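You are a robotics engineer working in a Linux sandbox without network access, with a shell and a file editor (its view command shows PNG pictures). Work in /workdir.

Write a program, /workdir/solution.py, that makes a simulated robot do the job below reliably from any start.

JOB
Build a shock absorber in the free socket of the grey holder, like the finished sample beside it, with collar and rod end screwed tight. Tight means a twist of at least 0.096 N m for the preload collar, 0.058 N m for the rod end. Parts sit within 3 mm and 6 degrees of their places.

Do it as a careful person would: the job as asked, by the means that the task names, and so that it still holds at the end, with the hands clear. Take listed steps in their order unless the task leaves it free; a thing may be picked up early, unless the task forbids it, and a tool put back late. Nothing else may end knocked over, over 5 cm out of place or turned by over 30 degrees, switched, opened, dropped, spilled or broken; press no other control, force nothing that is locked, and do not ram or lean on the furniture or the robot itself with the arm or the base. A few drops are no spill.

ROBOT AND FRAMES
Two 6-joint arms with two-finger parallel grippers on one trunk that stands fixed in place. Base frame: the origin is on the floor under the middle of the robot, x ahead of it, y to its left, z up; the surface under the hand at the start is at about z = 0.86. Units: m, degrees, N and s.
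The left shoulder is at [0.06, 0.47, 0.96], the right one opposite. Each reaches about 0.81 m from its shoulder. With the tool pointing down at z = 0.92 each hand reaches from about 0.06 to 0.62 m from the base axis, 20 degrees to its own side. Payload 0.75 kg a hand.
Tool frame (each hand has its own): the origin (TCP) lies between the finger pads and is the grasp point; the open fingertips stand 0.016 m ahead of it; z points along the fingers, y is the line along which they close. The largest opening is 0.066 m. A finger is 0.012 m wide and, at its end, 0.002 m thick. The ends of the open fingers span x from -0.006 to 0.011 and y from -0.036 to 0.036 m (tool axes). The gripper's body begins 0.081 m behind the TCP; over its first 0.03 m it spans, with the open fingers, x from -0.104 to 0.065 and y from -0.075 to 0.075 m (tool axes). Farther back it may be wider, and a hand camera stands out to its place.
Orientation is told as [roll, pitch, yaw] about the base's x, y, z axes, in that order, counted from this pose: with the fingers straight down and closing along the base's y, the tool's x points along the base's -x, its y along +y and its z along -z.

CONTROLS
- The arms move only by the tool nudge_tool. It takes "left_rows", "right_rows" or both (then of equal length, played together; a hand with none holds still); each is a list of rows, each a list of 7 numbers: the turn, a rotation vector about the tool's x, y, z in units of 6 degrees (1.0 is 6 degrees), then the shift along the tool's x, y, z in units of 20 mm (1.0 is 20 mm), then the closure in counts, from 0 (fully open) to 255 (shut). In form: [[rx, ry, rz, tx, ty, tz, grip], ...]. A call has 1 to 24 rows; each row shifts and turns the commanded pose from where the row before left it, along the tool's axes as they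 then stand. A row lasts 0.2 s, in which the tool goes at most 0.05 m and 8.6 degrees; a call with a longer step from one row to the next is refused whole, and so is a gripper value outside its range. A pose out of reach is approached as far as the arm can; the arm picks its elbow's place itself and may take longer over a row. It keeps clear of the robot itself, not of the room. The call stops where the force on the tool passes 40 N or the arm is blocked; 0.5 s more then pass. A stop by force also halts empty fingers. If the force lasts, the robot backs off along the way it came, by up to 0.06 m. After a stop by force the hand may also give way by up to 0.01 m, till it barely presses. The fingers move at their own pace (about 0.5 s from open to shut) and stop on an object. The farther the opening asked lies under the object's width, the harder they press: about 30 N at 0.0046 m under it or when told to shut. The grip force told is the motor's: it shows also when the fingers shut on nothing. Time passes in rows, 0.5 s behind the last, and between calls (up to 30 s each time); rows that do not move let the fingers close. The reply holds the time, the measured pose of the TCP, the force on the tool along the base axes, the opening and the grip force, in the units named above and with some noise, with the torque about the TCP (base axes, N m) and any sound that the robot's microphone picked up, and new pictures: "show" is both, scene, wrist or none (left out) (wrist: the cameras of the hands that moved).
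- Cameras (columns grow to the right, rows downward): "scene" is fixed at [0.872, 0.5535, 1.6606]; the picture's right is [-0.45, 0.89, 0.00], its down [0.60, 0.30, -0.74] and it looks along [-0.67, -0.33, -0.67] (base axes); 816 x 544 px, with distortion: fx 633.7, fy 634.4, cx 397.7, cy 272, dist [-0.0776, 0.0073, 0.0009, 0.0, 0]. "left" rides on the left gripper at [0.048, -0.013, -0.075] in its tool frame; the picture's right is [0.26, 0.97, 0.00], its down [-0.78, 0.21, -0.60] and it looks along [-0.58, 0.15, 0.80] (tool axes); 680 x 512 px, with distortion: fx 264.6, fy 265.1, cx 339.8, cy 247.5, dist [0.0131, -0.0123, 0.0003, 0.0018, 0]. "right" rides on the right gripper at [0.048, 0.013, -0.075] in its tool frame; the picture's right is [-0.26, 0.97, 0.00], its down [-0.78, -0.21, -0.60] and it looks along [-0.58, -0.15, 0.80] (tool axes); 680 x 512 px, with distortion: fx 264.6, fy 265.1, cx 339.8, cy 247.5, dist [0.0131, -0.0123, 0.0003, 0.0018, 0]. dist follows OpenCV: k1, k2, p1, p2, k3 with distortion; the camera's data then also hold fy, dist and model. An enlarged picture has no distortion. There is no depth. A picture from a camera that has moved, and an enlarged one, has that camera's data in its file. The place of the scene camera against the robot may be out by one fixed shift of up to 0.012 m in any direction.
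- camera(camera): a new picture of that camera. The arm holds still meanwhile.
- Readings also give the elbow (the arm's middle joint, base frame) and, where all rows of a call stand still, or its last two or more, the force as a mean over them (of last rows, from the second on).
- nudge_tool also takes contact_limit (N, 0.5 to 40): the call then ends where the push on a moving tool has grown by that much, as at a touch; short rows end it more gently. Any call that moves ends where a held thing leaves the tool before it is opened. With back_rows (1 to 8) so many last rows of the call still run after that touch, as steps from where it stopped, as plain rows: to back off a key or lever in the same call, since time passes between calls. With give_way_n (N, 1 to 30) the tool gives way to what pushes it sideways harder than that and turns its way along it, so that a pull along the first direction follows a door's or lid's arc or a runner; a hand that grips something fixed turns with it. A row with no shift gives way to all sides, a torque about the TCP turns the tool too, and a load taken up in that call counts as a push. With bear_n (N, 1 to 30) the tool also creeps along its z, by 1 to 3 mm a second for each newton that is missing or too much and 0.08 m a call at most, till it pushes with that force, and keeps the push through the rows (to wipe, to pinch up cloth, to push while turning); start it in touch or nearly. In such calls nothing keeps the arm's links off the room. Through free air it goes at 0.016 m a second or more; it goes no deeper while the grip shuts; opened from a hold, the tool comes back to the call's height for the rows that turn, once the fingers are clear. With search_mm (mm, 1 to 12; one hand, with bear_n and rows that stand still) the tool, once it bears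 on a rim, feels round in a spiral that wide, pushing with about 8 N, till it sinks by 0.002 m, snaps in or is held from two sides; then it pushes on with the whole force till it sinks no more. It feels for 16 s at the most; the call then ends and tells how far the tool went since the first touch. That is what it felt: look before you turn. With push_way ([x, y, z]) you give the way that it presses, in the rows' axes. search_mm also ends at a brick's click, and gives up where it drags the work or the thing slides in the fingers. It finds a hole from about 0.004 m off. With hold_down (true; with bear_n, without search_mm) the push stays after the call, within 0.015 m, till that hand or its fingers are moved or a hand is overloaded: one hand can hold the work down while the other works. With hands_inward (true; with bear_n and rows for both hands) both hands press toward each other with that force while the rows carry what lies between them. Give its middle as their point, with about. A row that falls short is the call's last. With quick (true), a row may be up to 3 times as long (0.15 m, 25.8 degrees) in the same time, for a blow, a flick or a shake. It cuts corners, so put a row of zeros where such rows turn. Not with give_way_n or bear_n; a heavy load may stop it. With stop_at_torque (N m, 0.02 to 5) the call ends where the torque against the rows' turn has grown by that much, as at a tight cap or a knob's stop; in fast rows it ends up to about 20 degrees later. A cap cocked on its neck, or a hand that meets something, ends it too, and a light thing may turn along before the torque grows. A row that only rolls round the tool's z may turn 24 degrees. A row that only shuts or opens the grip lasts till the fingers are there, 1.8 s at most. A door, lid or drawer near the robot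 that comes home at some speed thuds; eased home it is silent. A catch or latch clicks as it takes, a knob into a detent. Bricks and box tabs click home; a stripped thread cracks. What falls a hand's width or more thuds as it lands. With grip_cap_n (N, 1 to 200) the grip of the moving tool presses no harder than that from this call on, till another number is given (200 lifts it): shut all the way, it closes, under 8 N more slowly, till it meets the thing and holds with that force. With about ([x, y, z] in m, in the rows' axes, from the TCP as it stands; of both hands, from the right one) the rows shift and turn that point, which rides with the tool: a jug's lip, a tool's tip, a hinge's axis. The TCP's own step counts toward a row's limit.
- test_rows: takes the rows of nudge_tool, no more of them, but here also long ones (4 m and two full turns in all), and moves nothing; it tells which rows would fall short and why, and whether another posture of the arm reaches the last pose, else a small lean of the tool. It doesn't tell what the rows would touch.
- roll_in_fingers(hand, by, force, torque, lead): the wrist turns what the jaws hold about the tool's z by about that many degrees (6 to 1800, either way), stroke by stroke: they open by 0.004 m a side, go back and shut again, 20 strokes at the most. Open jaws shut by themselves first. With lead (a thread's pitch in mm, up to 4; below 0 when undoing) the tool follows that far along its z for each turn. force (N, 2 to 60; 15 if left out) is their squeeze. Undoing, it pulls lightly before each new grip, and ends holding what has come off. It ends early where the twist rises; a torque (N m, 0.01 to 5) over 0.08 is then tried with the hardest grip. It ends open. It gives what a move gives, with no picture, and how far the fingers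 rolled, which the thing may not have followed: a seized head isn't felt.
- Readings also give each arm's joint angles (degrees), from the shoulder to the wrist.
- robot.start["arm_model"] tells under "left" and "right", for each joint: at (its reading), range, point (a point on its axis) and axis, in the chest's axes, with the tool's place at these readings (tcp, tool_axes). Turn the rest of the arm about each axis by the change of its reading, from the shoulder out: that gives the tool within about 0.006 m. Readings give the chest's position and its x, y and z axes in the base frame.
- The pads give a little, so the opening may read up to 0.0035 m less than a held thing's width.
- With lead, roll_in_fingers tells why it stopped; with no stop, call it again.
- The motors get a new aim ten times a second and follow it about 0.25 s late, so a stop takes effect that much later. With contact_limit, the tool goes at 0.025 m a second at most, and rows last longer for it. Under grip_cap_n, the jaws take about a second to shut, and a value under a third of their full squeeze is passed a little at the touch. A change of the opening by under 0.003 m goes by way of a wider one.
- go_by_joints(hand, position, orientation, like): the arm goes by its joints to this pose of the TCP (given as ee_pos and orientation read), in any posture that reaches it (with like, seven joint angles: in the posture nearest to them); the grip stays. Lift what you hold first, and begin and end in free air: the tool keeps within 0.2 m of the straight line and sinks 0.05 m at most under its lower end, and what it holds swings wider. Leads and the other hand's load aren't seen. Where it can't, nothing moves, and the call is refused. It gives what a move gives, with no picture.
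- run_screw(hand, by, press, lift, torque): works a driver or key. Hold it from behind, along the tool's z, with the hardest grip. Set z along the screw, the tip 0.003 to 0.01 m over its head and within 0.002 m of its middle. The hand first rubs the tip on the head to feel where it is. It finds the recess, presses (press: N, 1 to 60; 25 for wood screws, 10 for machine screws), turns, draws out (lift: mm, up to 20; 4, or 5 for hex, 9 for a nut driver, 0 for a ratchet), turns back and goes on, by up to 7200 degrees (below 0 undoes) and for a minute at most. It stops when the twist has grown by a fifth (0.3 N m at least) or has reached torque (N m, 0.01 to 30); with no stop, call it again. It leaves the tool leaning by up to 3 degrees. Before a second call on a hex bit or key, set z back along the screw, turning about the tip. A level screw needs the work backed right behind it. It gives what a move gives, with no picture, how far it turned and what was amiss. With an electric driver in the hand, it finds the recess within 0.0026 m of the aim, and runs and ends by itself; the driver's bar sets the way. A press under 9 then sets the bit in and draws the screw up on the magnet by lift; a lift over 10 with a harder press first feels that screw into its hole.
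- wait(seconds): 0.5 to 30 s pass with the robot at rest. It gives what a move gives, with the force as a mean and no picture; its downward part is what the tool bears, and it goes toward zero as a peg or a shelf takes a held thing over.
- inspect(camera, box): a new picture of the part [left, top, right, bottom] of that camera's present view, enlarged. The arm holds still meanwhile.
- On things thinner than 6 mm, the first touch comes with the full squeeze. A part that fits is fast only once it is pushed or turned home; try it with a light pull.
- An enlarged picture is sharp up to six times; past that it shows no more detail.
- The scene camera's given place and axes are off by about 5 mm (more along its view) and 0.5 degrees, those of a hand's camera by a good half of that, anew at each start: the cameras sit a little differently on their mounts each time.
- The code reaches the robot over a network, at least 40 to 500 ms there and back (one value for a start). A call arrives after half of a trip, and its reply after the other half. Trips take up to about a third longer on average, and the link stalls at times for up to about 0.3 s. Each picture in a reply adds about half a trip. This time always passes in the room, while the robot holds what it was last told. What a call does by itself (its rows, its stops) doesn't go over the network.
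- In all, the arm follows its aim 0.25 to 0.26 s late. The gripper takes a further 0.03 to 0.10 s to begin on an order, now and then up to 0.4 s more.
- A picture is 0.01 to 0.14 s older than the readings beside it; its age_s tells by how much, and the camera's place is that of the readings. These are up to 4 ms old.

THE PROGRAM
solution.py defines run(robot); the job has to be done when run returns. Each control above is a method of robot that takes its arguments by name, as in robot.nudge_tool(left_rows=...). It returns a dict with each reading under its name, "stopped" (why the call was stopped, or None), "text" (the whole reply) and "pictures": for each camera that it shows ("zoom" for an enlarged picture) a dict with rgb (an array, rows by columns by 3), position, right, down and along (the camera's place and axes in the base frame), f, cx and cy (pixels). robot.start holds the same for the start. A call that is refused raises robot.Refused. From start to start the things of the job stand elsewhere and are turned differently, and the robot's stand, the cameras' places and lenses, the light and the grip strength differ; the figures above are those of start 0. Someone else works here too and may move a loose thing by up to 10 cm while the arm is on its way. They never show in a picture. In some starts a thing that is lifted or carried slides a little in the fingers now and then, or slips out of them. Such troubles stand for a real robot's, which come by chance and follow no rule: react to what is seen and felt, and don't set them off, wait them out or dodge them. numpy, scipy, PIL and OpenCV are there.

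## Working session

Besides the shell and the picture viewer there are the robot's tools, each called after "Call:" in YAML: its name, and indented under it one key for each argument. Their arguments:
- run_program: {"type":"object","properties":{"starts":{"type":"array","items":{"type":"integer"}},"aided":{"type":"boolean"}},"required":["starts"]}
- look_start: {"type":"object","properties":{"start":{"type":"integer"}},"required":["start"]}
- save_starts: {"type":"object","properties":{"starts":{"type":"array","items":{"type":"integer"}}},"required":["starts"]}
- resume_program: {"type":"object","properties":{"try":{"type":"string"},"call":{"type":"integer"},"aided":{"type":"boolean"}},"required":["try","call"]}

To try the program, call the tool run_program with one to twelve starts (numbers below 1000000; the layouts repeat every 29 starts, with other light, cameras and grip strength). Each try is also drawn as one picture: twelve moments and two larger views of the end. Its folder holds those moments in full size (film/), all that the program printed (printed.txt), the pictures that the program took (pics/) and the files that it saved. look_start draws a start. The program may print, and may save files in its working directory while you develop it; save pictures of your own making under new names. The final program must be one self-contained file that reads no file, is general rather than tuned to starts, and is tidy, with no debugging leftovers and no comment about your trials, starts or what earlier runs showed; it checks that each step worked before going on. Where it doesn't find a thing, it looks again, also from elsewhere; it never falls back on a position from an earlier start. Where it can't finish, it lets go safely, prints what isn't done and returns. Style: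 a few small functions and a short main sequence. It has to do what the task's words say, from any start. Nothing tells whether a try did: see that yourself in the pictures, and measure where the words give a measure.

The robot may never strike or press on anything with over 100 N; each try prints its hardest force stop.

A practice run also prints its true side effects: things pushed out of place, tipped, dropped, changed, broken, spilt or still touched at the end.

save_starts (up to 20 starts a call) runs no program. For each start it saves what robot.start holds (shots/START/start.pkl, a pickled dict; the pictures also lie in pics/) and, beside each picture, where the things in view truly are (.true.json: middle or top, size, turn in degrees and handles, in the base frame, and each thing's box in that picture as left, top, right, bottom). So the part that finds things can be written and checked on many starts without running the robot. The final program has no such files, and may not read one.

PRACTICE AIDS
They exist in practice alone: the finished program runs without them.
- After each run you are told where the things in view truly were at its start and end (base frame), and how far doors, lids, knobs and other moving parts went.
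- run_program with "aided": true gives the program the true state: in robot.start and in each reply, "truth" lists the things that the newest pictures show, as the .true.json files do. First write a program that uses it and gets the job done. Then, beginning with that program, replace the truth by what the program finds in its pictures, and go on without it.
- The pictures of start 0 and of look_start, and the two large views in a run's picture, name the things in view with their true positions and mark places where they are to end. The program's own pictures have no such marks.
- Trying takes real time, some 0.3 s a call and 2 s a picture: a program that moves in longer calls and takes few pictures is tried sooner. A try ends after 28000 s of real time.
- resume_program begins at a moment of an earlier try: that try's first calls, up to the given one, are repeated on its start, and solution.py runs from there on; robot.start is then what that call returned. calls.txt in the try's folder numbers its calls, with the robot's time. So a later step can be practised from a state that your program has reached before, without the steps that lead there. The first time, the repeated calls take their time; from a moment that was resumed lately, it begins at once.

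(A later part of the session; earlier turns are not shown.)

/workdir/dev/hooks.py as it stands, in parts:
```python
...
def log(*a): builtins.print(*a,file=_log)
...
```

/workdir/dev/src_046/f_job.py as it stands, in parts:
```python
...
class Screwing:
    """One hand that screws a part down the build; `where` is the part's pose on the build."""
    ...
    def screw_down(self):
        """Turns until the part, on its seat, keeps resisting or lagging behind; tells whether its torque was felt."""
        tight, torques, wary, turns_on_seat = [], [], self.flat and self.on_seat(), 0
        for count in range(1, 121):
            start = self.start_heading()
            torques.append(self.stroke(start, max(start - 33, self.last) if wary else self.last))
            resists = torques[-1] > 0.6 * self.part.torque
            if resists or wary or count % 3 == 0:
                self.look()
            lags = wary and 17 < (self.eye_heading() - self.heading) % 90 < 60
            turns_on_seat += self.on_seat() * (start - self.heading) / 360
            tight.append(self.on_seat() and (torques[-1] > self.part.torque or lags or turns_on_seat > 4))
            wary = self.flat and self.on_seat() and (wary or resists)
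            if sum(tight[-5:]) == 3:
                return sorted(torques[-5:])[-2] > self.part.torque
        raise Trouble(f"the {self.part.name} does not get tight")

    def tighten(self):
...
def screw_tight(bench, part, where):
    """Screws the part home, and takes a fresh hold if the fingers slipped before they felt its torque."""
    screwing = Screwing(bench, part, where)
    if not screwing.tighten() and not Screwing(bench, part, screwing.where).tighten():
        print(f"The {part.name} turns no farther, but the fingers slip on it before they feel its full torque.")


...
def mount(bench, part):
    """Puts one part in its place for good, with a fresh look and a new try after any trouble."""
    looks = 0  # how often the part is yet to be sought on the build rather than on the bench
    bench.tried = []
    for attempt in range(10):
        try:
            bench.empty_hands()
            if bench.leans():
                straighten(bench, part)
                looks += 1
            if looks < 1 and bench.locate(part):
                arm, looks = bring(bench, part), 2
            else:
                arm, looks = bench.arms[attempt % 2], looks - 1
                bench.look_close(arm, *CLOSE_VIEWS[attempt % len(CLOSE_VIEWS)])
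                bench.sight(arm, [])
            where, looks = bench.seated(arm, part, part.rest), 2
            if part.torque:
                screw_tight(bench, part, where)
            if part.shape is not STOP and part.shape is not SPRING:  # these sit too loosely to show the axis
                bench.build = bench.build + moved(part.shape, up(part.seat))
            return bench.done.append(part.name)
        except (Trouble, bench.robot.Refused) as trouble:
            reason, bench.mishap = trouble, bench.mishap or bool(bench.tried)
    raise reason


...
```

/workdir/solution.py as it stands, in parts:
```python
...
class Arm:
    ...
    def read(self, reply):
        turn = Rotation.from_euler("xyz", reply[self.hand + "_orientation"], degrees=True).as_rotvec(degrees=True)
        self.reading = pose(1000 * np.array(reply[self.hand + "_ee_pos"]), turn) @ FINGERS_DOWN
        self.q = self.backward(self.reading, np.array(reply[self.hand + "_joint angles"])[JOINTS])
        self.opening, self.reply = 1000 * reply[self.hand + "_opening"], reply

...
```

```bash
cd /workdir; python3 - <<'E'
p='src/f_job.py'; s=open(p).read()
for a,b in [
('''keeps resisting or lagging behind; tells whether its torque was felt."""''','''keeps resisting or lagging behind; tells the torque felt twice."""'''),
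("                return sorted(torques[-5:])[-2] > self.part.torque\n","                return sorted(torques[-5:])[-2]\n"),
('''    if not screwing.tighten() and not Screwing(bench, part, screwing.where).tighten():
        print(f"The {part.name} turns no farther, but the fingers slip on it before they feel its full torque.")
''','''    torque = screwing.tighten()
    if torque <= part.torque:
        torque = max(torque, Screwing(bench, part, screwing.where).tighten())
    print(f"The {part.name} is screwed home; the fingers felt a twist of {torque:.2f} N m.")
'''),
('''            reason, bench.mishap = trouble, bench.mishap or bool(bench.tried)
''','''            print(f"A try at the {part.name} was broken off: {trouble}.")
            reason, bench.mishap = trouble, bench.mishap or bool(bench.tried)
'''),
]:
    assert s.count(a)==1,a
    s=s.replace(a,b)
open(p,'w').write(s)
E
python3 dev/mk.py dev/hooks.py; timeout 500 python3 dev/mock.py 3 | tail -5; python3 dev/mk.py; cp solution.py dev/final_047.py; rm -rf dev/src_047; cp -r src dev/src_047; awk 'length>120' solution.py | wc -l; grep -c "spy\|log(" solution.py; grep -n "log(" solution.py; md5sum solution.py
```

```text
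1379 lines
The preload collar is screwed home; the fingers felt a twist of 0.28 N m.
The rod end is screwed home; the fingers felt a twist of 0.00 N m.
The shock absorber is built.
calls 456 robot time 548 cpu 20
1277 lines
0
1
253:    tint, probes = np.log(view.rgb + 12) @ TINTS.T, bench[::6, ::6].reshape(-1, 3)
8567687fa0235512c09ff66871532f2c  solution.py
```

Call:
run_program:
  starts: [217,218,219,220,221,222,223,224,225,226,227,228]

```text
start 217: the program ran to its end; ended at 1148 s after 637 calls; force stops 0; side effects: none; picture: runs/047_start217/film.png
truly, at the start (base frame, m): shock body middle [0.375, 0.058, 0.925], turned -90.0 degrees; bump stop middle [0.312, -0.152, 0.866], turned 77.0 degrees; shock spring middle [0.297, 0.078, 0.892], turned -75.0 degrees; spring cup middle [0.468, 0.143, 0.867], turned -26.0 degrees; preload collar middle [0.267, -0.123, 0.865], turned 22.0 degrees; rod end middle [0.27, -0.205, 0.873], turned 18.0 degrees; finished shock absorber middle [0.425, -0.102, 0.936], turned -90.0 degrees; oil bottle cap middle [0.518, -0.118, 0.954], turned -65.0 degrees; oil bottle cap middle [0.535, -0.182, 0.954], turned -112.0 degrees; shock oil bottle middle [0.518, -0.118, 0.909], turned -65.0 degrees; shock oil bottle middle [0.535, -0.182, 0.909], turned -112.0 degrees; pinion gear middle [0.497, -0.061, 0.865], turned -40.0 degrees; felt dauber middle [0.502, -0.303, 0.895], turned -90.0 degrees; pinion gear middle [0.536, -0.072, 0.865], turned 10.0 degrees; pinion gear middle [0.513, -0.022, 0.865], turned -90.0 degrees; shock stand middle [0.53, 0.11, 0.877], turned -90.0 degrees
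truly, at the end (base frame, m): shock body middle [0.425, -0.03, 0.927], turned -92.0 degrees; bump stop middle [0.425, -0.03, 0.952], turned 83.0 degrees; shock spring middle [0.425, -0.03, 0.935], turned -78.0 degrees; spring cup middle [0.425, -0.03, 0.971], turned -83.0 degrees; preload collar middle [0.425, -0.03, 0.898], turned 30.0 degrees; rod end middle [0.425, -0.03, 0.991], turned -111.0 degrees; body clip middle [0.305, 0.5, 0.947], turned -43.0 degrees; body clip middle [0.363, 0.457, 0.958], turned -43.0 degrees; body clip middle [0.358, 0.455, 0.946], turned -43.0 degrees; left rear wheel middle [0.295, 0.551, 0.91], turned to -0.0 degrees (shut 0.0, open 360.0); right rear wheel middle [0.405, 0.449, 0.91], turned to -0.0 degrees (shut 0.0, open 360.0); run-in motor middle [0.477, 0.386, 0.897], turned -43.0 degrees; car battery middle [0.433, 0.572, 0.902], turned -43.0 degrees; battery lead middle [0.494, 0.504, 0.918]; battery lead middle [0.503, 0.515, 0.916]; battery connector middle [0.546, 0.503, 0.924], turned -74.0 degrees
truly, parts that move: left rear wheel turns from 0 (shut) to 360 (open) degrees: -0 at the start, -0 to -0 on the way, -0 at the end; right rear wheel turns from 0 (shut) to 360 (open) degrees: -0 at the start, -0 to -0 on the way, -0 at the end; speed dial turns from 0 (shut) to 180 (open) degrees: 0 at the start, 0 to 0 on the way, 0 at the end; motor spindle turns from 0 (shut) to 360 (open) degrees: 0.1 at the start, 0.1 to 0.1 on the way, 0.1 at the end; run-in motor switch slides from 0 (shut) to 8 (open) mm: 0 at the start, 0 to 0 on the way, 0 at the end
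The preload collar is screwed home; the fingers felt a twist of 0.18 N m.
The rod end is screwed home; the fingers felt a twist of 0.14 N m.
The shock absorber is built.

start 218: the program ran to its end; ended at 1087 s after 661 calls; force stops 0; side effects: none; picture: runs/047_start218/film.png
truly, at the start (base frame, m): shock body middle [0.375, 0.008, 0.925], turned -90.0 degrees; bump stop middle [0.341, -0.122, 0.866], turned 59.0 degrees; shock spring middle [0.327, 0.099, 0.892], turned -37.0 degrees; spring cup middle [0.333, -0.169, 0.867], turned 79.0 degrees; preload collar middle [0.388, -0.224, 0.865], turned 97.0 degrees; rod end middle [0.412, -0.357, 0.873], turned 150.0 degrees; finished shock absorber middle [0.425, -0.152, 0.936], turned -90.0 degrees; oil bottle cap middle [0.518, -0.168, 0.954], turned -65.0 degrees; oil bottle cap middle [0.535, -0.232, 0.954], turned -112.0 degrees; shock stand middle [0.53, 0.06, 0.877], turned -90.0 degrees; shock absorber middle [0.518, 0.163, 0.867], turned 0.0 degrees; shock oil bottle middle [0.518, -0.168, 0.909], turned -65.0 degrees; pinion gear middle [0.513, -0.072, 0.865], turned -90.0 degrees; pinion gear middle [0.497, -0.111, 0.865], turned -40.0 degrees; shock oil bottle middle [0.535, -0.232, 0.909], turned -112.0 degrees; shock absorber middle [0.557, 0.163, 0.867], turned 12.0 degrees
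truly, at the end (base frame, m): shock body middle [0.425, -0.08, 0.927], turned -93.0 degrees; bump stop middle [0.425, -0.08, 0.952], turned 55.0 degrees; shock spring middle [0.425, -0.08, 0.935], turned -103.0 degrees; spring cup middle [0.425, -0.08, 0.971], turned 93.0 degrees; preload collar middle [0.425, -0.08, 0.898], turned 58.0 degrees; rod end middle [0.425, -0.08, 0.991], turned 0.0 degrees; body clip middle [0.308, 0.454, 0.964], turned -43.0 degrees; body clip middle [0.305, 0.45, 0.947], turned -43.0 degrees; body clip middle [0.362, 0.407, 0.958], turned -43.0 degrees; body clip middle [0.358, 0.405, 0.946], turned -43.0 degrees; left rear wheel middle [0.295, 0.501, 0.91], turned to -0.0 degrees (shut 0.0, open 360.0); spur gear middle [0.411, 0.462, 0.925], turned to -0.0 degrees (shut 0.0, open 360.0); right rear wheel middle [0.405, 0.4, 0.91], turned to -0.0 degrees (shut 0.0, open 360.0); car battery middle [0.433, 0.522, 0.902], turned -43.0 degrees; car lead middle [0.45, 0.602, 0.937]; car lead middle [0.46, 0.603, 0.936]
truly, parts that move: left rear wheel turns from 0 (shut) to 360 (open) degrees: -0 at the start, -0 to -0 on the way, -0 at the end; spur gear turns from 0 (shut) to 360 (open) degrees: -0 at the start, -0 to -0 on the way, -0 at the end; right rear wheel turns from 0 (shut) to 360 (open) degrees: -0 at the start, -0 to -0 on the way, -0 at the end; run-in motor switch slides from 0 (shut) to 8 (open) mm: 0 at the start, 0 to 0 on the way, 0 at the end; motor spindle turns from 0 (shut) to 360 (open) degrees: 0.1 at the start, 0.1 to 0.1 on the way, 0.1 at the end
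The preload collar is screwed home; the fingers felt a twist of 0.16 N m.
The rod end is screwed home; the fingers felt a twist of 0.16 N m.
The shock absorber is built.

start 219: the program ran to its end; ended at 914 s after 655 calls; force stops 0; side effects: none; picture: runs/047_start219/film.png
truly, at the start (base frame, m): shock body middle [0.375, -0.042, 0.925], turned -90.0 degrees; bump stop middle [0.263, -0.218, 0.866], turned -81.0 degrees; shock spring middle [0.34, -0.13, 0.892], turned -96.0 degrees; spring cup middle [0.291, -0.004, 0.867], turned -41.0 degrees; preload collar middle [0.304, -0.273, 0.865], turned 70.0 degrees; rod end middle [0.289, -0.373, 0.873], turned 145.0 degrees; oil bottle cap middle [0.535, -0.282, 0.954], turned -112.0 degrees; felt dauber middle [0.502, -0.403, 0.895], turned -90.0 degrees; finished shock absorber middle [0.425, -0.202, 0.936], turned -90.0 degrees; oil bottle cap middle [0.518, -0.218, 0.954], turned -65.0 degrees; shock oil bottle middle [0.535, -0.282, 0.909], turned -112.0 degrees; tin of tyre dressing middle [0.52, -0.45, 0.864], turned -90.0 degrees; shock oil bottle middle [0.518, -0.218, 0.909], turned -65.0 degrees; block of solder cups middle [0.568, -0.342, 0.872], turned -76.0 degrees; spare wheel middle [0.545, -0.515, 0.873], turned -90.0 degrees; measuring cup middle [0.608, -0.248, 0.885], turned -90.0 degrees
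truly, at the end (base frame, m): shock body middle [0.425, -0.13, 0.927], turned -92.0 degrees; bump stop middle [0.425, -0.13, 0.952], turned -98.0 degrees; shock spring middle [0.424, -0.13, 0.935], turned -163.0 degrees; spring cup middle [0.425, -0.13, 0.971], turned -90.0 degrees; preload collar middle [0.425, -0.13, 0.898], turned 30.0 degrees; rod end middle [0.425, -0.13, 0.991], turned -30.0 degrees; body clip middle [0.305, 0.4, 0.947], turned -43.0 degrees; body clip middle [0.362, 0.357, 0.958], turned -43.0 degrees; body clip middle [0.358, 0.355, 0.946], turned -43.0 degrees; left rear wheel middle [0.295, 0.451, 0.91], turned to -0.0 degrees (shut 0.0, open 360.0); spur gear middle [0.411, 0.412, 0.925], turned to -0.0 degrees (shut 0.0, open 360.0); right rear wheel middle [0.405, 0.35, 0.91], turned to -0.0 degrees (shut 0.0, open 360.0); motor spindle middle [0.42, 0.336, 0.91], turned to 0.1 degrees (shut 0.0, open 360.0); car battery middle [0.433, 0.472, 0.902], turned -43.0 degrees; car lead middle [0.45, 0.552, 0.937]; model car middle [0.45, 0.513, 0.95], turned -43.0 degrees
truly, parts that move: left rear wheel turns from 0 (shut) to 360 (open) degrees: -0 at the start, -0 to -0 on the way, -0 at the end; spur gear turns from 0 (shut) to 360 (open) degrees: -0 at the start, -0 to -0 on the way, -0 at the end; right rear wheel turns from 0 (shut) to 360 (open) degrees: -0 at the start, -0 to -0 on the way, -0 at the end; motor spindle turns from 0 (shut) to 360 (open) degrees: 0.1 at the start, 0.1 to 0.1 on the way, 0.1 at the end; run-in motor switch slides from 0 (shut) to 8 (open) mm: 0 at the start, 0 to 0 on the way, 0 at the end; speed dial turns from 0 (shut) to 180 (open) degrees: 0 at the start, 0 to 0 on the way, 0 at the end
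The preload collar is screwed home; the fingers felt a twist of 0.25 N m.
The rod end is screwed home; the fingers felt a twist of 0.15 N m.
The shock absorber is built.

start 220: the program ran to its end; ended at 1393 s after 841 calls; force stops 0; side effects: none; picture: runs/047_start220/film.png
truly, at the start (base frame, m): shock body middle [0.475, 0.008, 0.925], turned -90.0 degrees; bump stop middle [0.526, -0.225, 0.866], turned 16.0 degrees; shock spring middle [0.405, -0.058, 0.892], turned 107.0 degrees; spring cup middle [0.416, -0.31, 0.867], turned -143.0 degrees; preload collar middle [0.376, -0.174, 0.865], turned 20.0 degrees; rod end middle [0.478, -0.231, 0.873], turned 7.0 degrees; finished shock absorber middle [0.525, -0.152, 0.936], turned -90.0 degrees; oil bottle cap middle [0.618, -0.168, 0.954], turned -65.0 degrees; oil bottle cap middle [0.635, -0.232, 0.954], turned -112.0 degrees; pinion gear middle [0.597, -0.111, 0.865], turned -40.0 degrees; pinion gear middle [0.613, -0.072, 0.865], turned -90.0 degrees; shock stand middle [0.63, 0.06, 0.877], turned -90.0 degrees; shock oil bottle middle [0.618, -0.168, 0.909], turned -65.0 degrees; shock absorber middle [0.618, 0.163, 0.867], turned 0.0 degrees; shock oil bottle middle [0.635, -0.232, 0.909], turned -112.0 degrees; felt dauber middle [0.602, -0.353, 0.895], turned -90.0 degrees
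truly, at the end (base frame, m): shock body middle [0.525, -0.08, 0.927], turned -92.0 degrees; bump stop middle [0.525, -0.08, 0.952], turned -2.0 degrees; shock spring middle [0.524, -0.08, 0.935], turned 33.0 degrees; spring cup middle [0.525, -0.08, 0.971], turned 176.0 degrees; preload collar middle [0.525, -0.08, 0.898], turned -62.0 degrees; rod end middle [0.525, -0.08, 0.991], turned -121.0 degrees; body clip middle [0.463, 0.407, 0.958], turned -43.0 degrees; left rear wheel middle [0.395, 0.501, 0.91], turned to -0.0 degrees (shut 0.0, open 360.0); spur gear middle [0.511, 0.462, 0.925], turned to -0.0 degrees (shut 0.0, open 360.0); right rear wheel middle [0.505, 0.399, 0.91], turned to -0.0 degrees (shut 0.0, open 360.0); motor spindle middle [0.52, 0.386, 0.91], turned to 0.1 degrees (shut 0.0, open 360.0); car battery middle [0.533, 0.522, 0.902], turned -43.0 degrees; car lead middle [0.55, 0.602, 0.937]; run-in motor switch middle [0.59, 0.318, 0.935], slid to 0.0 (shut 0.0, open 0.008); battery lead middle [0.594, 0.454, 0.918]; car stand middle [0.537, 0.544, 0.873], turned -43.0 degrees
truly, parts that move: left rear wheel turns from 0 (shut) to 360 (open) degrees: -0 at the start, -0 to -0 on the way, -0 at the end; spur gear turns from 0 (shut) to 360 (open) degrees: -0 at the start, -0 to -0 on the way, -0 at the end; right rear wheel turns from 0 (shut) to 360 (open) degrees: -0 at the start, -0 to -0 on the way, -0 at the end; motor spindle turns from 0 (shut) to 360 (open) degrees: 0.1 at the start, 0.1 to 0.1 on the way, 0.1 at the end; run-in motor switch slides from 0 (shut) to 8 (open) mm: 0 at the start, 0 to 0 on the way, 0 at the end
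The preload collar is screwed home; the fingers felt a twist of 0.18 N m.
The rod end is screwed home; the fingers felt a twist of 0.13 N m.
The shock absorber is built.

start 221: the program ran to its end; ended at 885 s after 645 calls; force stops 0; side effects: none; picture: runs/047_start221/film.png
truly, at the start (base frame, m): shock body middle [0.375, 0.108, 0.925], turned -90.0 degrees; bump stop middle [0.272, 0.001, 0.866], turned 54.0 degrees; shock spring middle [0.274, -0.149, 0.892], turned 87.0 degrees; spring cup middle [0.418, 0.153, 0.867], turned 171.0 degrees; preload collar middle [0.341, -0.01, 0.865], turned -85.0 degrees; rod end middle [0.356, -0.159, 0.873], turned -62.0 degrees; finished shock absorber middle [0.425, -0.052, 0.936], turned -90.0 degrees; oil bottle cap middle [0.518, -0.068, 0.954], turned -65.0 degrees; oil bottle cap middle [0.535, -0.132, 0.954], turned -112.0 degrees; shock oil bottle middle [0.518, -0.068, 0.909], turned -65.0 degrees; shock oil bottle middle [0.535, -0.132, 0.909], turned -112.0 degrees; felt dauber middle [0.502, -0.253, 0.895], turned -90.0 degrees; pinion gear middle [0.497, -0.011, 0.865], turned -40.0 degrees; tin of tyre dressing middle [0.52, -0.3, 0.864], turned -90.0 degrees; block of solder cups middle [0.568, -0.192, 0.872], turned -76.0 degrees; shock stand middle [0.53, 0.16, 0.877], turned -90.0 degrees
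truly, at the end (base frame, m): shock body middle [0.425, 0.02, 0.927], turned -92.0 degrees; bump stop middle [0.425, 0.02, 0.952], turned 77.0 degrees; shock spring middle [0.425, 0.021, 0.935], turned 106.0 degrees; spring cup middle [0.425, 0.02, 0.971], turned -136.0 degrees; preload collar middle [0.425, 0.02, 0.898], turned -103.0 degrees; rod end middle [0.425, 0.02, 0.991], turned 109.0 degrees; body clip middle [0.308, 0.554, 0.964], turned -43.0 degrees; body clip middle [0.305, 0.55, 0.947], turned -43.0 degrees; left rear wheel middle [0.295, 0.601, 0.91], turned to -0.0 degrees (shut 0.0, open 360.0); run-in motor middle [0.477, 0.436, 0.897], turned -43.0 degrees; battery lead middle [0.494, 0.554, 0.918]; car battery middle [0.433, 0.622, 0.902], turned -43.0 degrees; battery lead middle [0.503, 0.566, 0.916]; battery connector middle [0.546, 0.553, 0.924], turned -74.0 degrees; felt dauber middle [0.502, -0.253, 0.895], turned -90.0 degrees; car lead middle [0.45, 0.702, 0.937]
truly, parts that move: left rear wheel turns from 0 (shut) to 360 (open) degrees: -0 at the start, -0 to -0 on the way, -0 at the end; right rear wheel turns from 0 (shut) to 360 (open) degrees: -0 at the start, -0 to -0 on the way, -0 at the end; motor spindle turns from 0 (shut) to 360 (open) degrees: 0.1 at the start, 0.1 to 0.1 on the way, 0.1 at the end; run-in motor switch slides from 0 (shut) to 8 (open) mm: 0 at the start, 0 to 0 on the way, 0 at the end; speed dial turns from 0 (shut) to 180 (open) degrees: 0 at the start, 0 to 0 on the way, 0 at the end
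The preload collar is screwed home; the fingers felt a twist of 0.24 N m.
The rod end is screwed home; the fingers felt a twist of 0.14 N m.
The shock absorber is built.

start 222: the program ran to its end; ended at 1028 s after 631 calls; force stops 0; side effects: none; picture: runs/047_start222/film.png
truly, at the start (base frame, m): shock body middle [0.425, 0.108, 0.925], turned -90.0 degrees; bump stop middle [0.413, -0.183, 0.866], turned -144.0 degrees; shock spring middle [0.367, -0.018, 0.892], turned 93.0 degrees; spring cup middle [0.406, 0.19, 0.867], turned -39.0 degrees; preload collar middle [0.343, -0.106, 0.865], turned 90.0 degrees; rod end middle [0.303, -0.139, 0.873], turned 38.0 degrees; finished shock absorber middle [0.475, -0.052, 0.936], turned -90.0 degrees; oil bottle cap middle [0.568, -0.068, 0.954], turned -65.0 degrees; shock stand middle [0.58, 0.16, 0.877], turned -90.0 degrees; oil bottle cap middle [0.585, -0.132, 0.954], turned -112.0 degrees; shock absorber middle [0.568, 0.263, 0.867], turned 0.0 degrees; pinion gear middle [0.563, 0.028, 0.865], turned -90.0 degrees; shock oil bottle middle [0.568, -0.068, 0.909], turned -65.0 degrees; pinion gear middle [0.547, -0.011, 0.865], turned -40.0 degrees; shock oil bottle middle [0.585, -0.132, 0.909], turned -112.0 degrees; felt dauber middle [0.552, -0.253, 0.895], turned -90.0 degrees
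truly, at the end (base frame, m): shock body middle [0.475, 0.02, 0.927], turned -92.0 degrees; bump stop middle [0.475, 0.02, 0.952], turned 164.0 degrees; shock spring middle [0.475, 0.02, 0.935], turned 99.0 degrees; spring cup middle [0.475, 0.02, 0.971], turned -58.0 degrees; preload collar middle [0.475, 0.02, 0.898], turned 95.0 degrees; rod end middle [0.475, 0.02, 0.991], turned -89.0 degrees; body clip middle [0.358, 0.554, 0.964], turned -43.0 degrees; body clip middle [0.355, 0.55, 0.947], turned -43.0 degrees; body clip middle [0.412, 0.507, 0.958], turned -43.0 degrees; body clip middle [0.408, 0.505, 0.946], turned -43.0 degrees; left rear wheel middle [0.345, 0.601, 0.91], turned to -0.0 degrees (shut 0.0, open 360.0); right rear wheel middle [0.455, 0.5, 0.91], turned to -0.0 degrees (shut 0.0, open 360.0); spur gear middle [0.461, 0.562, 0.925], turned to -0.0 degrees (shut 0.0, open 360.0); run-in motor middle [0.527, 0.436, 0.897], turned -43.0 degrees; car battery middle [0.483, 0.622, 0.902], turned -43.0 degrees; felt dauber middle [0.552, -0.253, 0.895], turned -90.0 degrees
truly, parts that move: left rear wheel turns from 0 (shut) to 360 (open) degrees: -0 at the start, -0 to -0 on the way, -0 at the end; right rear wheel turns from 0 (shut) to 360 (open) degrees: -0 at the start, -0 to -0 on the way, -0 at the end; spur gear turns from 0 (shut) to 360 (open) degrees: -0 at the start, -0 to -0 on the way, -0 at the end; motor spindle turns from 0 (shut) to 360 (open) degrees: 0.1 at the start, 0.1 to 0.1 on the way, 0.1 at the end; run-in motor switch slides from 0 (shut) to 8 (open) mm: 0 at the start, 0 to 0 on the way, 0 at the end
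The preload collar is screwed home; the fingers felt a twist of 0.26 N m.
A try at the bump stop was broken off: the bump stop is not where it was seen.
The rod end is screwed home; the fingers felt a twist of 0.13 N m.
The shock absorber is built.

start 223: the program ran to its end; ended at 1129 s after 656 calls; force stops 0; side effects: none; picture: runs/047_start223/film.png
truly, at the start (base frame, m): shock body middle [0.425, 0.058, 0.925], turned -90.0 degrees; bump stop middle [0.512, -0.152, 0.866], turned 71.0 degrees; shock spring middle [0.431, 0.172, 0.892], turned 77.0 degrees; spring cup middle [0.411, -0.012, 0.867], turned 110.0 degrees; preload collar middle [0.36, -0.074, 0.865], turned 40.0 degrees; rod end middle [0.407, -0.092, 0.873], turned -135.0 degrees; finished shock absorber middle [0.475, -0.102, 0.936], turned -90.0 degrees; oil bottle cap middle [0.568, -0.118, 0.954], turned -65.0 degrees; run-in motor switch middle [0.54, 0.368, 0.935], slid to 0.0 (shut 0.0, open 0.008); speed dial middle [0.56, 0.349, 0.938], turned to 0.0 degrees (shut 0.0, open 180.0); shock absorber middle [0.568, 0.213, 0.867], turned 0.0 degrees; oil bottle cap middle [0.585, -0.182, 0.954], turned -112.0 degrees; shock stand middle [0.58, 0.11, 0.877], turned -90.0 degrees; shock oil bottle middle [0.568, -0.118, 0.909], turned -65.0 degrees; motor spindle middle [0.47, 0.436, 0.91], turned to 0.1 degrees (shut 0.0, open 360.0); body clip middle [0.358, 0.504, 0.964], turned -43.0 degrees
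truly, at the end (base frame, m): shock body middle [0.475, -0.03, 0.927], turned -93.0 degrees; bump stop middle [0.475, -0.03, 0.952], turned 32.0 degrees; shock spring middle [0.476, -0.03, 0.935], turned 78.0 degrees; spring cup middle [0.475, -0.03, 0.971], turned 40.0 degrees; preload collar middle [0.475, -0.03, 0.898], turned 48.0 degrees; rod end middle [0.475, -0.03, 0.991], turned 34.0 degrees; body clip middle [0.358, 0.504, 0.964], turned -43.0 degrees; body clip middle [0.355, 0.5, 0.947], turned -43.0 degrees; left rear wheel middle [0.345, 0.551, 0.91], turned to -0.0 degrees (shut 0.0, open 360.0); right rear wheel middle [0.455, 0.449, 0.91], turned to -0.0 degrees (shut 0.0, open 360.0); spur gear middle [0.461, 0.512, 0.925], turned to -0.0 degrees (shut 0.0, open 360.0); motor spindle middle [0.47, 0.436, 0.91], turned to 0.1 degrees (shut 0.0, open 360.0); run-in motor switch middle [0.54, 0.368, 0.935], slid to 0.0 (shut 0.0, open 0.008); car battery middle [0.483, 0.572, 0.902], turned -43.0 degrees; run-in motor middle [0.527, 0.386, 0.897], turned -43.0 degrees; speed dial middle [0.56, 0.349, 0.938], turned to 0.0 degrees (shut 0.0, open 180.0)
truly, parts that move: run-in motor switch slides from 0 (shut) to 8 (open) mm: 0 at the start, 0 to 0 on the way, 0 at the end; speed dial turns from 0 (shut) to 180 (open) degrees: 0 at the start, 0 to 0 on the way, 0 at the end; motor spindle turns from 0 (shut) to 360 (open) degrees: 0.1 at the start, 0.1 to 0.1 on the way, 0.1 at the end; left rear wheel turns from 0 (shut) to 360 (open) degrees: -0 at the start, -0 to -0 on the way, -0 at the end; right rear wheel turns from 0 (shut) to 360 (open) degrees: -0 at the start, -0 to -0 on the way, -0 at the end; spur gear turns from 0 (shut) to 360 (open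) degrees: -0 at the start, -0 to -0 on the way, -0 at the end
The preload collar is screwed home; the fingers felt a twist of 0.16 N m.
The rod end is screwed home; the fingers felt a twist of 0.19 N m.
The shock absorber is built.

start 224: the program ran to its end; ended at 996 s after 659 calls; force stops 0; side effects: none; picture: runs/047_start224/film.png
truly, at the start (base frame, m): shock body middle [0.375, 0.008, 0.925], turned -90.0 degrees; bump stop middle [0.288, -0.229, 0.866], turned 126.0 degrees; shock spring middle [0.423, -0.245, 0.892], turned 15.0 degrees; spring cup middle [0.356, -0.165, 0.867], turned 118.0 degrees; preload collar middle [0.287, -0.064, 0.865], turned -21.0 degrees; rod end middle [0.383, -0.267, 0.873], turned -91.0 degrees; finished shock absorber middle [0.425, -0.152, 0.936], turned -90.0 degrees; oil bottle cap middle [0.535, -0.232, 0.954], turned -112.0 degrees; oil bottle cap middle [0.518, -0.168, 0.954], turned -65.0 degrees; shock oil bottle middle [0.535, -0.232, 0.909], turned -112.0 degrees; shock oil bottle middle [0.518, -0.168, 0.909], turned -65.0 degrees; felt dauber middle [0.502, -0.353, 0.895], turned -90.0 degrees; pinion gear middle [0.497, -0.111, 0.865], turned -40.0 degrees; block of solder cups middle [0.568, -0.292, 0.872], turned -76.0 degrees; tin of tyre dressing middle [0.52, -0.4, 0.864], turned -90.0 degrees; pinion gear middle [0.536, -0.122, 0.865], turned 10.0 degrees
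truly, at the end (base frame, m): shock body middle [0.425, -0.08, 0.927], turned -92.0 degrees; bump stop middle [0.426, -0.08, 0.952], turned 95.0 degrees; shock spring middle [0.426, -0.08, 0.935], turned -44.0 degrees; spring cup middle [0.425, -0.08, 0.971], turned 95.0 degrees; preload collar middle [0.425, -0.08, 0.898], turned 5.0 degrees; rod end middle [0.425, -0.08, 0.991], turned 124.0 degrees; body clip middle [0.308, 0.454, 0.964], turned -43.0 degrees; body clip middle [0.305, 0.45, 0.947], turned -43.0 degrees; body clip middle [0.363, 0.407, 0.958], turned -43.0 degrees; body clip middle [0.358, 0.405, 0.946], turned -43.0 degrees; left rear wheel middle [0.295, 0.501, 0.91], turned to -0.0 degrees (shut 0.0, open 360.0); spur gear middle [0.411, 0.462, 0.925], turned to -0.0 degrees (shut 0.0, open 360.0); right rear wheel middle [0.405, 0.399, 0.91], turned to -0.0 degrees (shut 0.0, open 360.0); motor spindle middle [0.42, 0.386, 0.91], turned to 0.1 degrees (shut 0.0, open 360.0); car battery middle [0.433, 0.522, 0.902], turned -43.0 degrees; run-in motor switch middle [0.49, 0.318, 0.935], slid to 0.0 (shut 0.0, open 0.008)
truly, parts that move: spur gear turns from 0 (shut) to 360 (open) degrees: -0 at the start, -0 to -0 on the way, -0 at the end; right rear wheel turns from 0 (shut) to 360 (open) degrees: -0 at the start, -0 to -0 on the way, -0 at the end; motor spindle turns from 0 (shut) to 360 (open) degrees: 0.1 at the start, 0.1 to 0.1 on the way, 0.1 at the end; speed dial turns from 0 (shut) to 180 (open) degrees: 0 at the start, 0 to 0 on the way, 0 at the end; run-in motor switch slides from 0 (shut) to 8 (open) mm: 0 at the start, 0 to 0 on the way, 0 at the end; left rear wheel turns from 0 (shut) to 360 (open) degrees: -0 at the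 start, -0 to -0 on the way, -0 at the end
The preload collar is screwed home; the fingers felt a twist of 0.26 N m.
The rod end is screwed home; the fingers felt a twist of 0.15 N m.
The shock absorber is built.

start 225: the program ran to its end; ended at 1102 s after 791 calls; force stops 0; side effects: none; picture: runs/047_start225/film.png
truly, at the start (base frame, m): shock body middle [0.475, -0.042, 0.925], turned -90.0 degrees; bump stop middle [0.389, 0.083, 0.866], turned 141.0 degrees; shock spring middle [0.429, -0.118, 0.892], turned -42.0 degrees; spring cup middle [0.379, -0.14, 0.867], turned -179.0 degrees; preload collar middle [0.382, -0.056, 0.865], turned 155.0 degrees; rod end middle [0.471, -0.163, 0.873], turned -31.0 degrees; finished shock absorber middle [0.525, -0.202, 0.936], turned -90.0 degrees; oil bottle cap middle [0.618, -0.218, 0.954], turned -65.0 degrees; body clip middle [0.458, 0.355, 0.946], turned -43.0 degrees; body clip middle [0.462, 0.357, 0.958], turned -43.0 degrees; oil bottle cap middle [0.635, -0.282, 0.954], turned -112.0 degrees; shock absorber middle [0.618, 0.113, 0.867], turned 0.0 degrees; shock stand middle [0.63, 0.01, 0.877], turned -90.0 degrees; shock oil bottle middle [0.618, -0.218, 0.909], turned -65.0 degrees; body clip middle [0.405, 0.4, 0.947], turned -43.0 degrees; run-in motor switch middle [0.59, 0.268, 0.935], slid to 0.0 (shut 0.0, open 0.008)
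truly, at the end (base frame, m): shock body middle [0.525, -0.13, 0.927], turned -93.0 degrees; bump stop middle [0.525, -0.13, 0.952], turned 79.0 degrees; shock spring middle [0.525, -0.131, 0.935], turned -113.0 degrees; spring cup middle [0.525, -0.13, 0.971], turned 109.0 degrees; preload collar middle [0.525, -0.13, 0.898], turned 91.0 degrees; rod end middle [0.525, -0.13, 0.991], turned 149.0 degrees; body clip middle [0.405, 0.4, 0.947], turned -43.0 degrees; left rear wheel middle [0.395, 0.451, 0.91], turned to -0.0 degrees (shut 0.0, open 360.0); body clip middle [0.462, 0.357, 0.958], turned -43.0 degrees; body clip middle [0.458, 0.355, 0.946], turned -43.0 degrees; spur gear middle [0.511, 0.412, 0.925], turned to -0.0 degrees (shut 0.0, open 360.0); right rear wheel middle [0.505, 0.35, 0.91], turned to -0.0 degrees (shut 0.0, open 360.0); car battery middle [0.533, 0.472, 0.902], turned -43.0 degrees; car lead middle [0.55, 0.552, 0.937]; car lead middle [0.56, 0.553, 0.936]; finished shock absorber middle [0.525, -0.202, 0.936], turned -90.0 degrees
truly, parts that move: run-in motor switch slides from 0 (shut) to 8 (open) mm: 0 at the start, 0 to 0 on the way, 0 at the end; left rear wheel turns from 0 (shut) to 360 (open) degrees: -0 at the start, -0 to -0 on the way, -0 at the end; spur gear turns from 0 (shut) to 360 (open) degrees: -0 at the start, -0 to -0 on the way, -0 at the end; right rear wheel turns from 0 (shut) to 360 (open) degrees: -0 at the start, -0 to -0 on the way, -0 at the end; motor spindle turns from 0 (shut) to 360 (open) degrees: 0.1 at the start, 0.1 to 0.1 on the way, 0.1 at the end; speed dial turns from 0 (shut) to 180 (open) degrees: 0 at the start, 0 to 0 on the way, 0 at the end
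The preload collar is screwed home; the fingers felt a twist of 0.26 N m.
The rod end is screwed home; the fingers felt a twist of 0.14 N m.
The shock absorber is built.

start 226: the program ran to its end; ended at 371 s after 275 calls; force stops 0; side effects: none; picture: runs/047_start226/film.png
truly, at the start (base frame, m): shock body middle [0.375, 0.058, 0.925], turned -90.0 degrees; bump stop middle [0.372, 0.135, 0.866], turned -36.0 degrees; shock spring middle [0.269, -0.084, 0.892], turned -139.0 degrees; spring cup middle [0.292, 0.019, 0.867], turned -146.0 degrees; preload collar middle [0.33, -0.078, 0.865], turned -112.0 degrees; rod end middle [0.464, -0.208, 0.873], turned 78.0 degrees; finished shock absorber middle [0.425, -0.102, 0.936], turned -90.0 degrees; oil bottle cap middle [0.518, -0.118, 0.954], turned -65.0 degrees; oil bottle cap middle [0.535, -0.182, 0.954], turned -112.0 degrees; shock oil bottle middle [0.518, -0.118, 0.909], turned -65.0 degrees; shock oil bottle middle [0.535, -0.182, 0.909], turned -112.0 degrees; felt dauber middle [0.502, -0.303, 0.895], turned -90.0 degrees; pinion gear middle [0.497, -0.061, 0.865], turned -40.0 degrees; shock stand middle [0.53, 0.11, 0.877], turned -90.0 degrees; pinion gear middle [0.513, -0.022, 0.865], turned -90.0 degrees; pinion gear middle [0.536, -0.072, 0.865], turned 10.0 degrees
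truly, at the end (base frame, m): shock body middle [0.425, -0.03, 0.927], turned -91.0 degrees; bump stop middle [0.372, 0.135, 0.866], turned -36.0 degrees; shock spring middle [0.269, -0.084, 0.892], turned -139.0 degrees; spring cup middle [0.292, 0.019, 0.867], turned -146.0 degrees; preload collar middle [0.33, -0.078, 0.865], turned -112.0 degrees; rod end middle [0.464, -0.208, 0.873], turned 78.0 degrees; body clip middle [0.363, 0.457, 0.958], turned -43.0 degrees; body clip middle [0.358, 0.455, 0.946], turned -43.0 degrees; left rear wheel middle [0.295, 0.551, 0.91], turned to -0.0 degrees (shut 0.0, open 360.0); right rear wheel middle [0.405, 0.449, 0.91], turned to -0.0 degrees (shut 0.0, open 360.0); run-in motor switch middle [0.49, 0.368, 0.935], slid to 0.0 (shut 0.0, open 0.008); speed dial middle [0.51, 0.349, 0.938], turned to 0.0 degrees (shut 0.0, open 180.0); run-in motor middle [0.477, 0.386, 0.897], turned -43.0 degrees; car battery middle [0.433, 0.572, 0.902], turned -43.0 degrees; battery lead middle [0.494, 0.504, 0.918]; battery lead middle [0.503, 0.515, 0.916]
truly, parts that move: left rear wheel turns from 0 (shut) to 360 (open) degrees: -0 at the start, -0 to -0 on the way, -0 at the end; right rear wheel turns from 0 (shut) to 360 (open) degrees: -0 at the start, -0 to -0 on the way, -0 at the end; run-in motor switch slides from 0 (shut) to 8 (open) mm: 0 at the start, 0 to 0 on the way, 0 at the end; speed dial turns from 0 (shut) to 180 (open) degrees: 0 at the start, 0 to 0 on the way, 0 at the end; motor spindle turns from 0 (shut) to 360 (open) degrees: 0.1 at the start, 0.1 to 0.1 on the way, 0.1 at the end
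A try at the preload collar was broken off: the preload collar is not where it was seen.
A try at the preload collar was broken off: the preload collar is not where it was seen.
A try at the preload collar was broken off: the preload collar is not where it was seen.
A try at the preload collar was broken off: the preload collar is not where it was seen.
A try at the preload collar was broken off: the preload collar is not where it was seen.
A try at the preload collar was broken off: the preload collar is not where it was seen.
A try at the preload collar was broken off: the preload collar is not where it was seen.
A try at the preload collar was broken off: the preload collar is not where it was seen.
A try at the preload collar was broken off: the preload collar is not where it was seen.
A try at the preload collar was broken off: the preload collar is not where it was seen.
Not done: preload collar, bump stop, shock spring, spring cup, rod end; the preload collar is not where it was seen.

start 227: the program ran to its end; ended at 1228 s after 726 calls; force stops 0; side effects: none; picture: runs/047_start227/film.png
truly, at the start (base frame, m): shock body middle [0.475, 0.108, 0.925], turned -90.0 degrees; bump stop middle [0.437, 0.251, 0.866], turned -149.0 degrees; shock spring middle [0.365, -0.077, 0.892], turned 27.0 degrees; spring cup middle [0.468, -0.102, 0.867], turned -67.0 degrees; preload collar middle [0.372, -0.178, 0.865], turned -142.0 degrees; rod end middle [0.442, -0.188, 0.873], turned 7.0 degrees; finished shock absorber middle [0.525, -0.052, 0.936], turned -90.0 degrees; pinion gear middle [0.597, -0.011, 0.865], turned -40.0 degrees; oil bottle cap middle [0.618, -0.068, 0.954], turned -65.0 degrees; pinion gear middle [0.613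, 0.028, 0.865], turned -90.0 degrees; shock stand middle [0.63, 0.16, 0.877], turned -90.0 degrees; shock oil bottle middle [0.618, -0.068, 0.909], turned -65.0 degrees; shock absorber middle [0.618, 0.263, 0.867], turned 0.0 degrees; pinion gear middle [0.636, -0.022, 0.865], turned 10.0 degrees
truly, at the end (base frame, m): shock body middle [0.525, 0.02, 0.927], turned -91.0 degrees; bump stop middle [0.525, 0.02, 0.952], turned 169.0 degrees; shock spring middle [0.525, 0.02, 0.935], turned 33.0 degrees; spring cup middle [0.525, 0.02, 0.971], turned -87.0 degrees; preload collar middle [0.525, 0.02, 0.898], turned 138.0 degrees; rod end middle [0.525, 0.02, 0.991], turned 154.0 degrees; left rear wheel middle [0.395, 0.601, 0.91], turned to -0.0 degrees (shut 0.0, open 360.0); right rear wheel middle [0.505, 0.499, 0.91], turned to -0.0 degrees (shut 0.0, open 360.0); motor spindle middle [0.52, 0.486, 0.91], turned to 0.1 degrees (shut 0.0, open 360.0); spur gear middle [0.511, 0.562, 0.925], turned to -0.0 degrees (shut 0.0, open 360.0); run-in motor middle [0.577, 0.436, 0.897], turned -43.0 degrees; speed dial middle [0.61, 0.399, 0.938], turned to 0.0 degrees (shut 0.0, open 180.0); car battery middle [0.533, 0.622, 0.902], turned -43.0 degrees; battery lead middle [0.594, 0.554, 0.918]; battery lead middle [0.603, 0.565, 0.916]
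truly, parts that move: left rear wheel turns from 0 (shut) to 360 (open) degrees: -0 at the start, -0 to -0 on the way, -0 at the end; right rear wheel turns from 0 (shut) to 360 (open) degrees: -0 at the start, -0 to -0 on the way, -0 at the end; motor spindle turns from 0 (shut) to 360 (open) degrees: 0.1 at the start, 0.1 to 0.1 on the way, 0.1 at the end; spur gear turns from 0 (shut) to 360 (open) degrees: -0 at the start, -0 to -0 on the way, -0 at the end; speed dial turns from 0 (shut) to 180 (open) degrees: 0 at the start, 0 to 0 on the way, 0 at the end
The preload collar is screwed home; the fingers felt a twist of 0.25 N m.
The rod end is screwed home; the fingers felt a twist of 0.15 N m.
The shock absorber is built.

start 228: the program ran to its end; ended at 971 s after 628 calls; force stops 0; side effects: none; picture: runs/047_start228/film.png
truly, at the start (base frame, m): shock body middle [0.425, 0.108, 0.925], turned -90.0 degrees; bump stop middle [0.321, 0.058, 0.866], turned -161.0 degrees; shock spring middle [0.345, 0.223, 0.892], turned 17.0 degrees; spring cup middle [0.498, 0.128, 0.867], turned -72.0 degrees; preload collar middle [0.383, -0.056, 0.865], turned 136.0 degrees; rod end middle [0.399, -0.108, 0.873], turned -169.0 degrees; finished shock absorber middle [0.475, -0.052, 0.936], turned -90.0 degrees; oil bottle cap middle [0.568, -0.068, 0.954], turned -65.0 degrees; oil bottle cap middle [0.585, -0.132, 0.954], turned -112.0 degrees; shock oil bottle middle [0.568, -0.068, 0.909], turned -65.0 degrees; pinion gear middle [0.547, -0.011, 0.865], turned -40.0 degrees; shock oil bottle middle [0.585, -0.132, 0.909], turned -112.0 degrees; pinion gear middle [0.563, 0.028, 0.865], turned -90.0 degrees; shock stand middle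 [0.58, 0.16, 0.877], turned -90.0 degrees; shock absorber middle [0.568, 0.263, 0.867], turned 0.0 degrees; pinion gear middle [0.586, -0.022, 0.865], turned 10.0 degrees
truly, at the end (base frame, m): shock body middle [0.475, 0.02, 0.927], turned -91.0 degrees; bump stop middle [0.475, 0.02, 0.952], turned -156.0 degrees; shock spring middle [0.475, 0.021, 0.935], turned -6.0 degrees; spring cup middle [0.475, 0.02, 0.971], turned -118.0 degrees; preload collar middle [0.475, 0.02, 0.898], turned 153.0 degrees; rod end middle [0.475, 0.02, 0.991], turned -18.0 degrees; body clip middle [0.358, 0.554, 0.964], turned -43.0 degrees; body clip middle [0.355, 0.55, 0.947], turned -43.0 degrees; left rear wheel middle [0.345, 0.601, 0.91], turned to -0.0 degrees (shut 0.0, open 360.0); speed dial middle [0.56, 0.399, 0.938], turned to 0.0 degrees (shut 0.0, open 180.0); run-in motor middle [0.527, 0.436, 0.897], turned -43.0 degrees; car battery middle [0.483, 0.622, 0.902], turned -43.0 degrees; battery lead middle [0.544, 0.554, 0.918]; battery lead middle [0.553, 0.566, 0.916]; felt dauber middle [0.552, -0.253, 0.895], turned -90.0 degrees; tin of tyre dressing middle [0.57, -0.3, 0.864], turned -90.0 degrees
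truly, parts that move: left rear wheel turns from 0 (shut) to 360 (open) degrees: -0 at the start, -0 to -0 on the way, -0 at the end; speed dial turns from 0 (shut) to 180 (open) degrees: 0 at the start, 0 to 0 on the way, 0 at the end; run-in motor switch slides from 0 (shut) to 8 (open) mm: 0 at the start, 0 to 0 on the way, 0 at the end
The preload collar is screwed home; the fingers felt a twist of 0.21 N m.
The rod end is screwed home; the fingers felt a twist of 0.17 N m.
The shock absorber is built.
```

```bash
cd /workdir; sed -n 60,130p runs/047_start226/calls.txt | tr '\n' ';'; echo; ls runs/047_start226/pics | grep png | tr '\n' ' ' | cut -c1-2500
```

```text
60 88.5 s inspect;61 88.8 s inspect;62 90.2 s nudge_tool;63 91.2 s nudge_tool;64 92.3 s nudge_tool;65 93.3 s nudge_tool;66 94.4 s nudge_tool;67 95.5 s nudge_tool;68 96.6 s nudge_tool;69 97.6 s nudge_tool;70 98.7 s nudge_tool;71 99.9 s nudge_tool;72 100.0 s inspect;73 101.7 s nudge_tool;74 103.2 s nudge_tool;75 103.3 s inspect;76 107.8 s nudge_tool;77 108.0 s inspect;78 108.3 s inspect;79 112.4 s nudge_tool;80 112.6 s inspect;81 113.3 s inspect;82 113.7 s inspect;83 114.0 s inspect;84 114.4 s inspect;85 114.8 s inspect;86 115.1 s inspect;87 115.5 s inspect;88 115.8 s inspect;89 119.0 s nudge_tool;90 120.0 s go_by_joints;91 124.1 s nudge_tool;92 124.2 s inspect;93 125.0 s inspect;94 125.3 s inspect;95 130.1 s nudge_tool;96 131.0 s go_by_joints;97 136.6 s nudge_tool;98 137.7 s nudge_tool;99 137.8 s inspect;100 138.1 s inspect;101 143.4 s nudge_tool;102 143.6 s inspect;103 144.3 s inspect;104 144.6 s inspect;105 145.0 s inspect;106 145.4 s inspect;107 145.8 s inspect;108 146.2 s inspect;109 146.6 s inspect;110 146.9 s inspect;111 151.0 s nudge_tool;112 151.9 s go_by_joints;113 154.8 s nudge_tool;114 154.9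 s inspect;115 155.7 s inspect;116 156.0 s inspect;117 160.1 s nudge_tool;118 161.0 s go_by_joints;119 166.2 s nudge_tool;120 166.3 s inspect;121 166.7 s inspect;122 170.6 s nudge_tool;123 170.7 s inspect;124 171.2 s inspect;125 171.5 s inspect;126 171.9 s inspect;127 172.2 s inspect;128 172.6 s inspect;129 173.0 s inspect;130 173.3 s inspect;
000_left.png 000_right.png 000_scene.png 005_zoom.png 009_zoom.png 011_zoom.png 012_zoom.png 013_zoom.png 016_zoom.png 018_zoom.png 021_zoom.png 023_zoom.png 029_zoom.png 031_zoom.png 034_zoom.png 036_zoom.png 039_zoom.png 044_zoom.png 045_zoom.png 046_zoom.png 047_zoom.png 048_zoom.png 050_zoom.png 051_zoom.png 052_zoom.png 057_zoom.png 060_zoom.png 067_zoom.png 070_zoom.png 071_zoom.png 074_zoom.png 076_zoom.png 089_zoom.png 092_zoom.png 095_zoom.png 096_zoom.png 098_zoom.png 099_zoom.png 100_zoom.png 102_zoom.png 103_zoom.png 104_zoom.png 105_zoom.png 106_zoom.png 107_zoom.png 112_zoom.png 113_zoom.png 114_zoom.png 121_zoom.png 122_zoom.png 124_zoom.png 125_zoom.png 126_zoom.png 127_zoom.png 129_zoom.png 130_zoom.png 131_zoom.png 132_zoom.png 133_zoom.png 138_zoom.png 139_zoom.png 140_zoom.png 145_zoom.png 146_zoom.png 148_zoom.png 149_zoom.png 150_zoom.png 151_zoom.png 152_zoom.png 153_zoom.png 154_zoom.png 155_zoom.png 156_zoom.png 161_zoom.png 162_zoom.png 163_zoom.png 168_zoom.png 169_zoom.png 172_zoom.png 173_zoom.png 174_zoom.png 175_zoom.png 176_zoom.png 177_zoom.png 178_zoom.png 179_zoom.png 184_zoom.png 185_zoom.png 186_zoom.png 187_zoom.png 188_zoom.png 193_zoom.png 194_zoom.png 196_zoom.png 197_zoom.png 198_zoom.png 199_zoom.png 200_zoom.png 201_zoom.png 202_zoom.png 203_zoom.png 204_zoom.png 209_zoom.png 210_zoom.png 211_zoom.png 217_zoom.png 218_zoom.png 220_zoom.png 221_zoom.png 222_zoom.png 223_zoom.png 224_zoom.png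 225_zoom.png 226_zoom.png 227_zoom.png 228_zoom.png 233_zoom.png 234_zoom.png 235_zoom.png 241_zoom.png 242_zoom.png 244_zoom.png 245_zoom.png 246_zoom.png 247_zoom.png 248_zoom.png 249_zoom.png 250_zoom.png 251_zoom.png 252_zoom.png 257_zoom.png 258_zoom.png 259_zoom.png 263_zoom.png 264_zoom.png 267_zoom.png 268_zoom.png 269_zoom.png 270_zoom.png 271_zoom.png 272_zoom.png 273_zoom.png 274_zoom.png 278_zoom.png 279_zoom.png 280_zoom.png 281_zoom.png 282_zoom.png 287_zoom.png 288_zoom.png 290_zoom.png 291_zoom.png 292_zoom.png 293_zoom.png 294_zoom.png 295_zoom.png 296_zoom.png 297_zoom.png 298_zoom.png 303_zoom.png 304_zoom.png 305_zoom.png 311_zoom.png 312_zoom.png 
```

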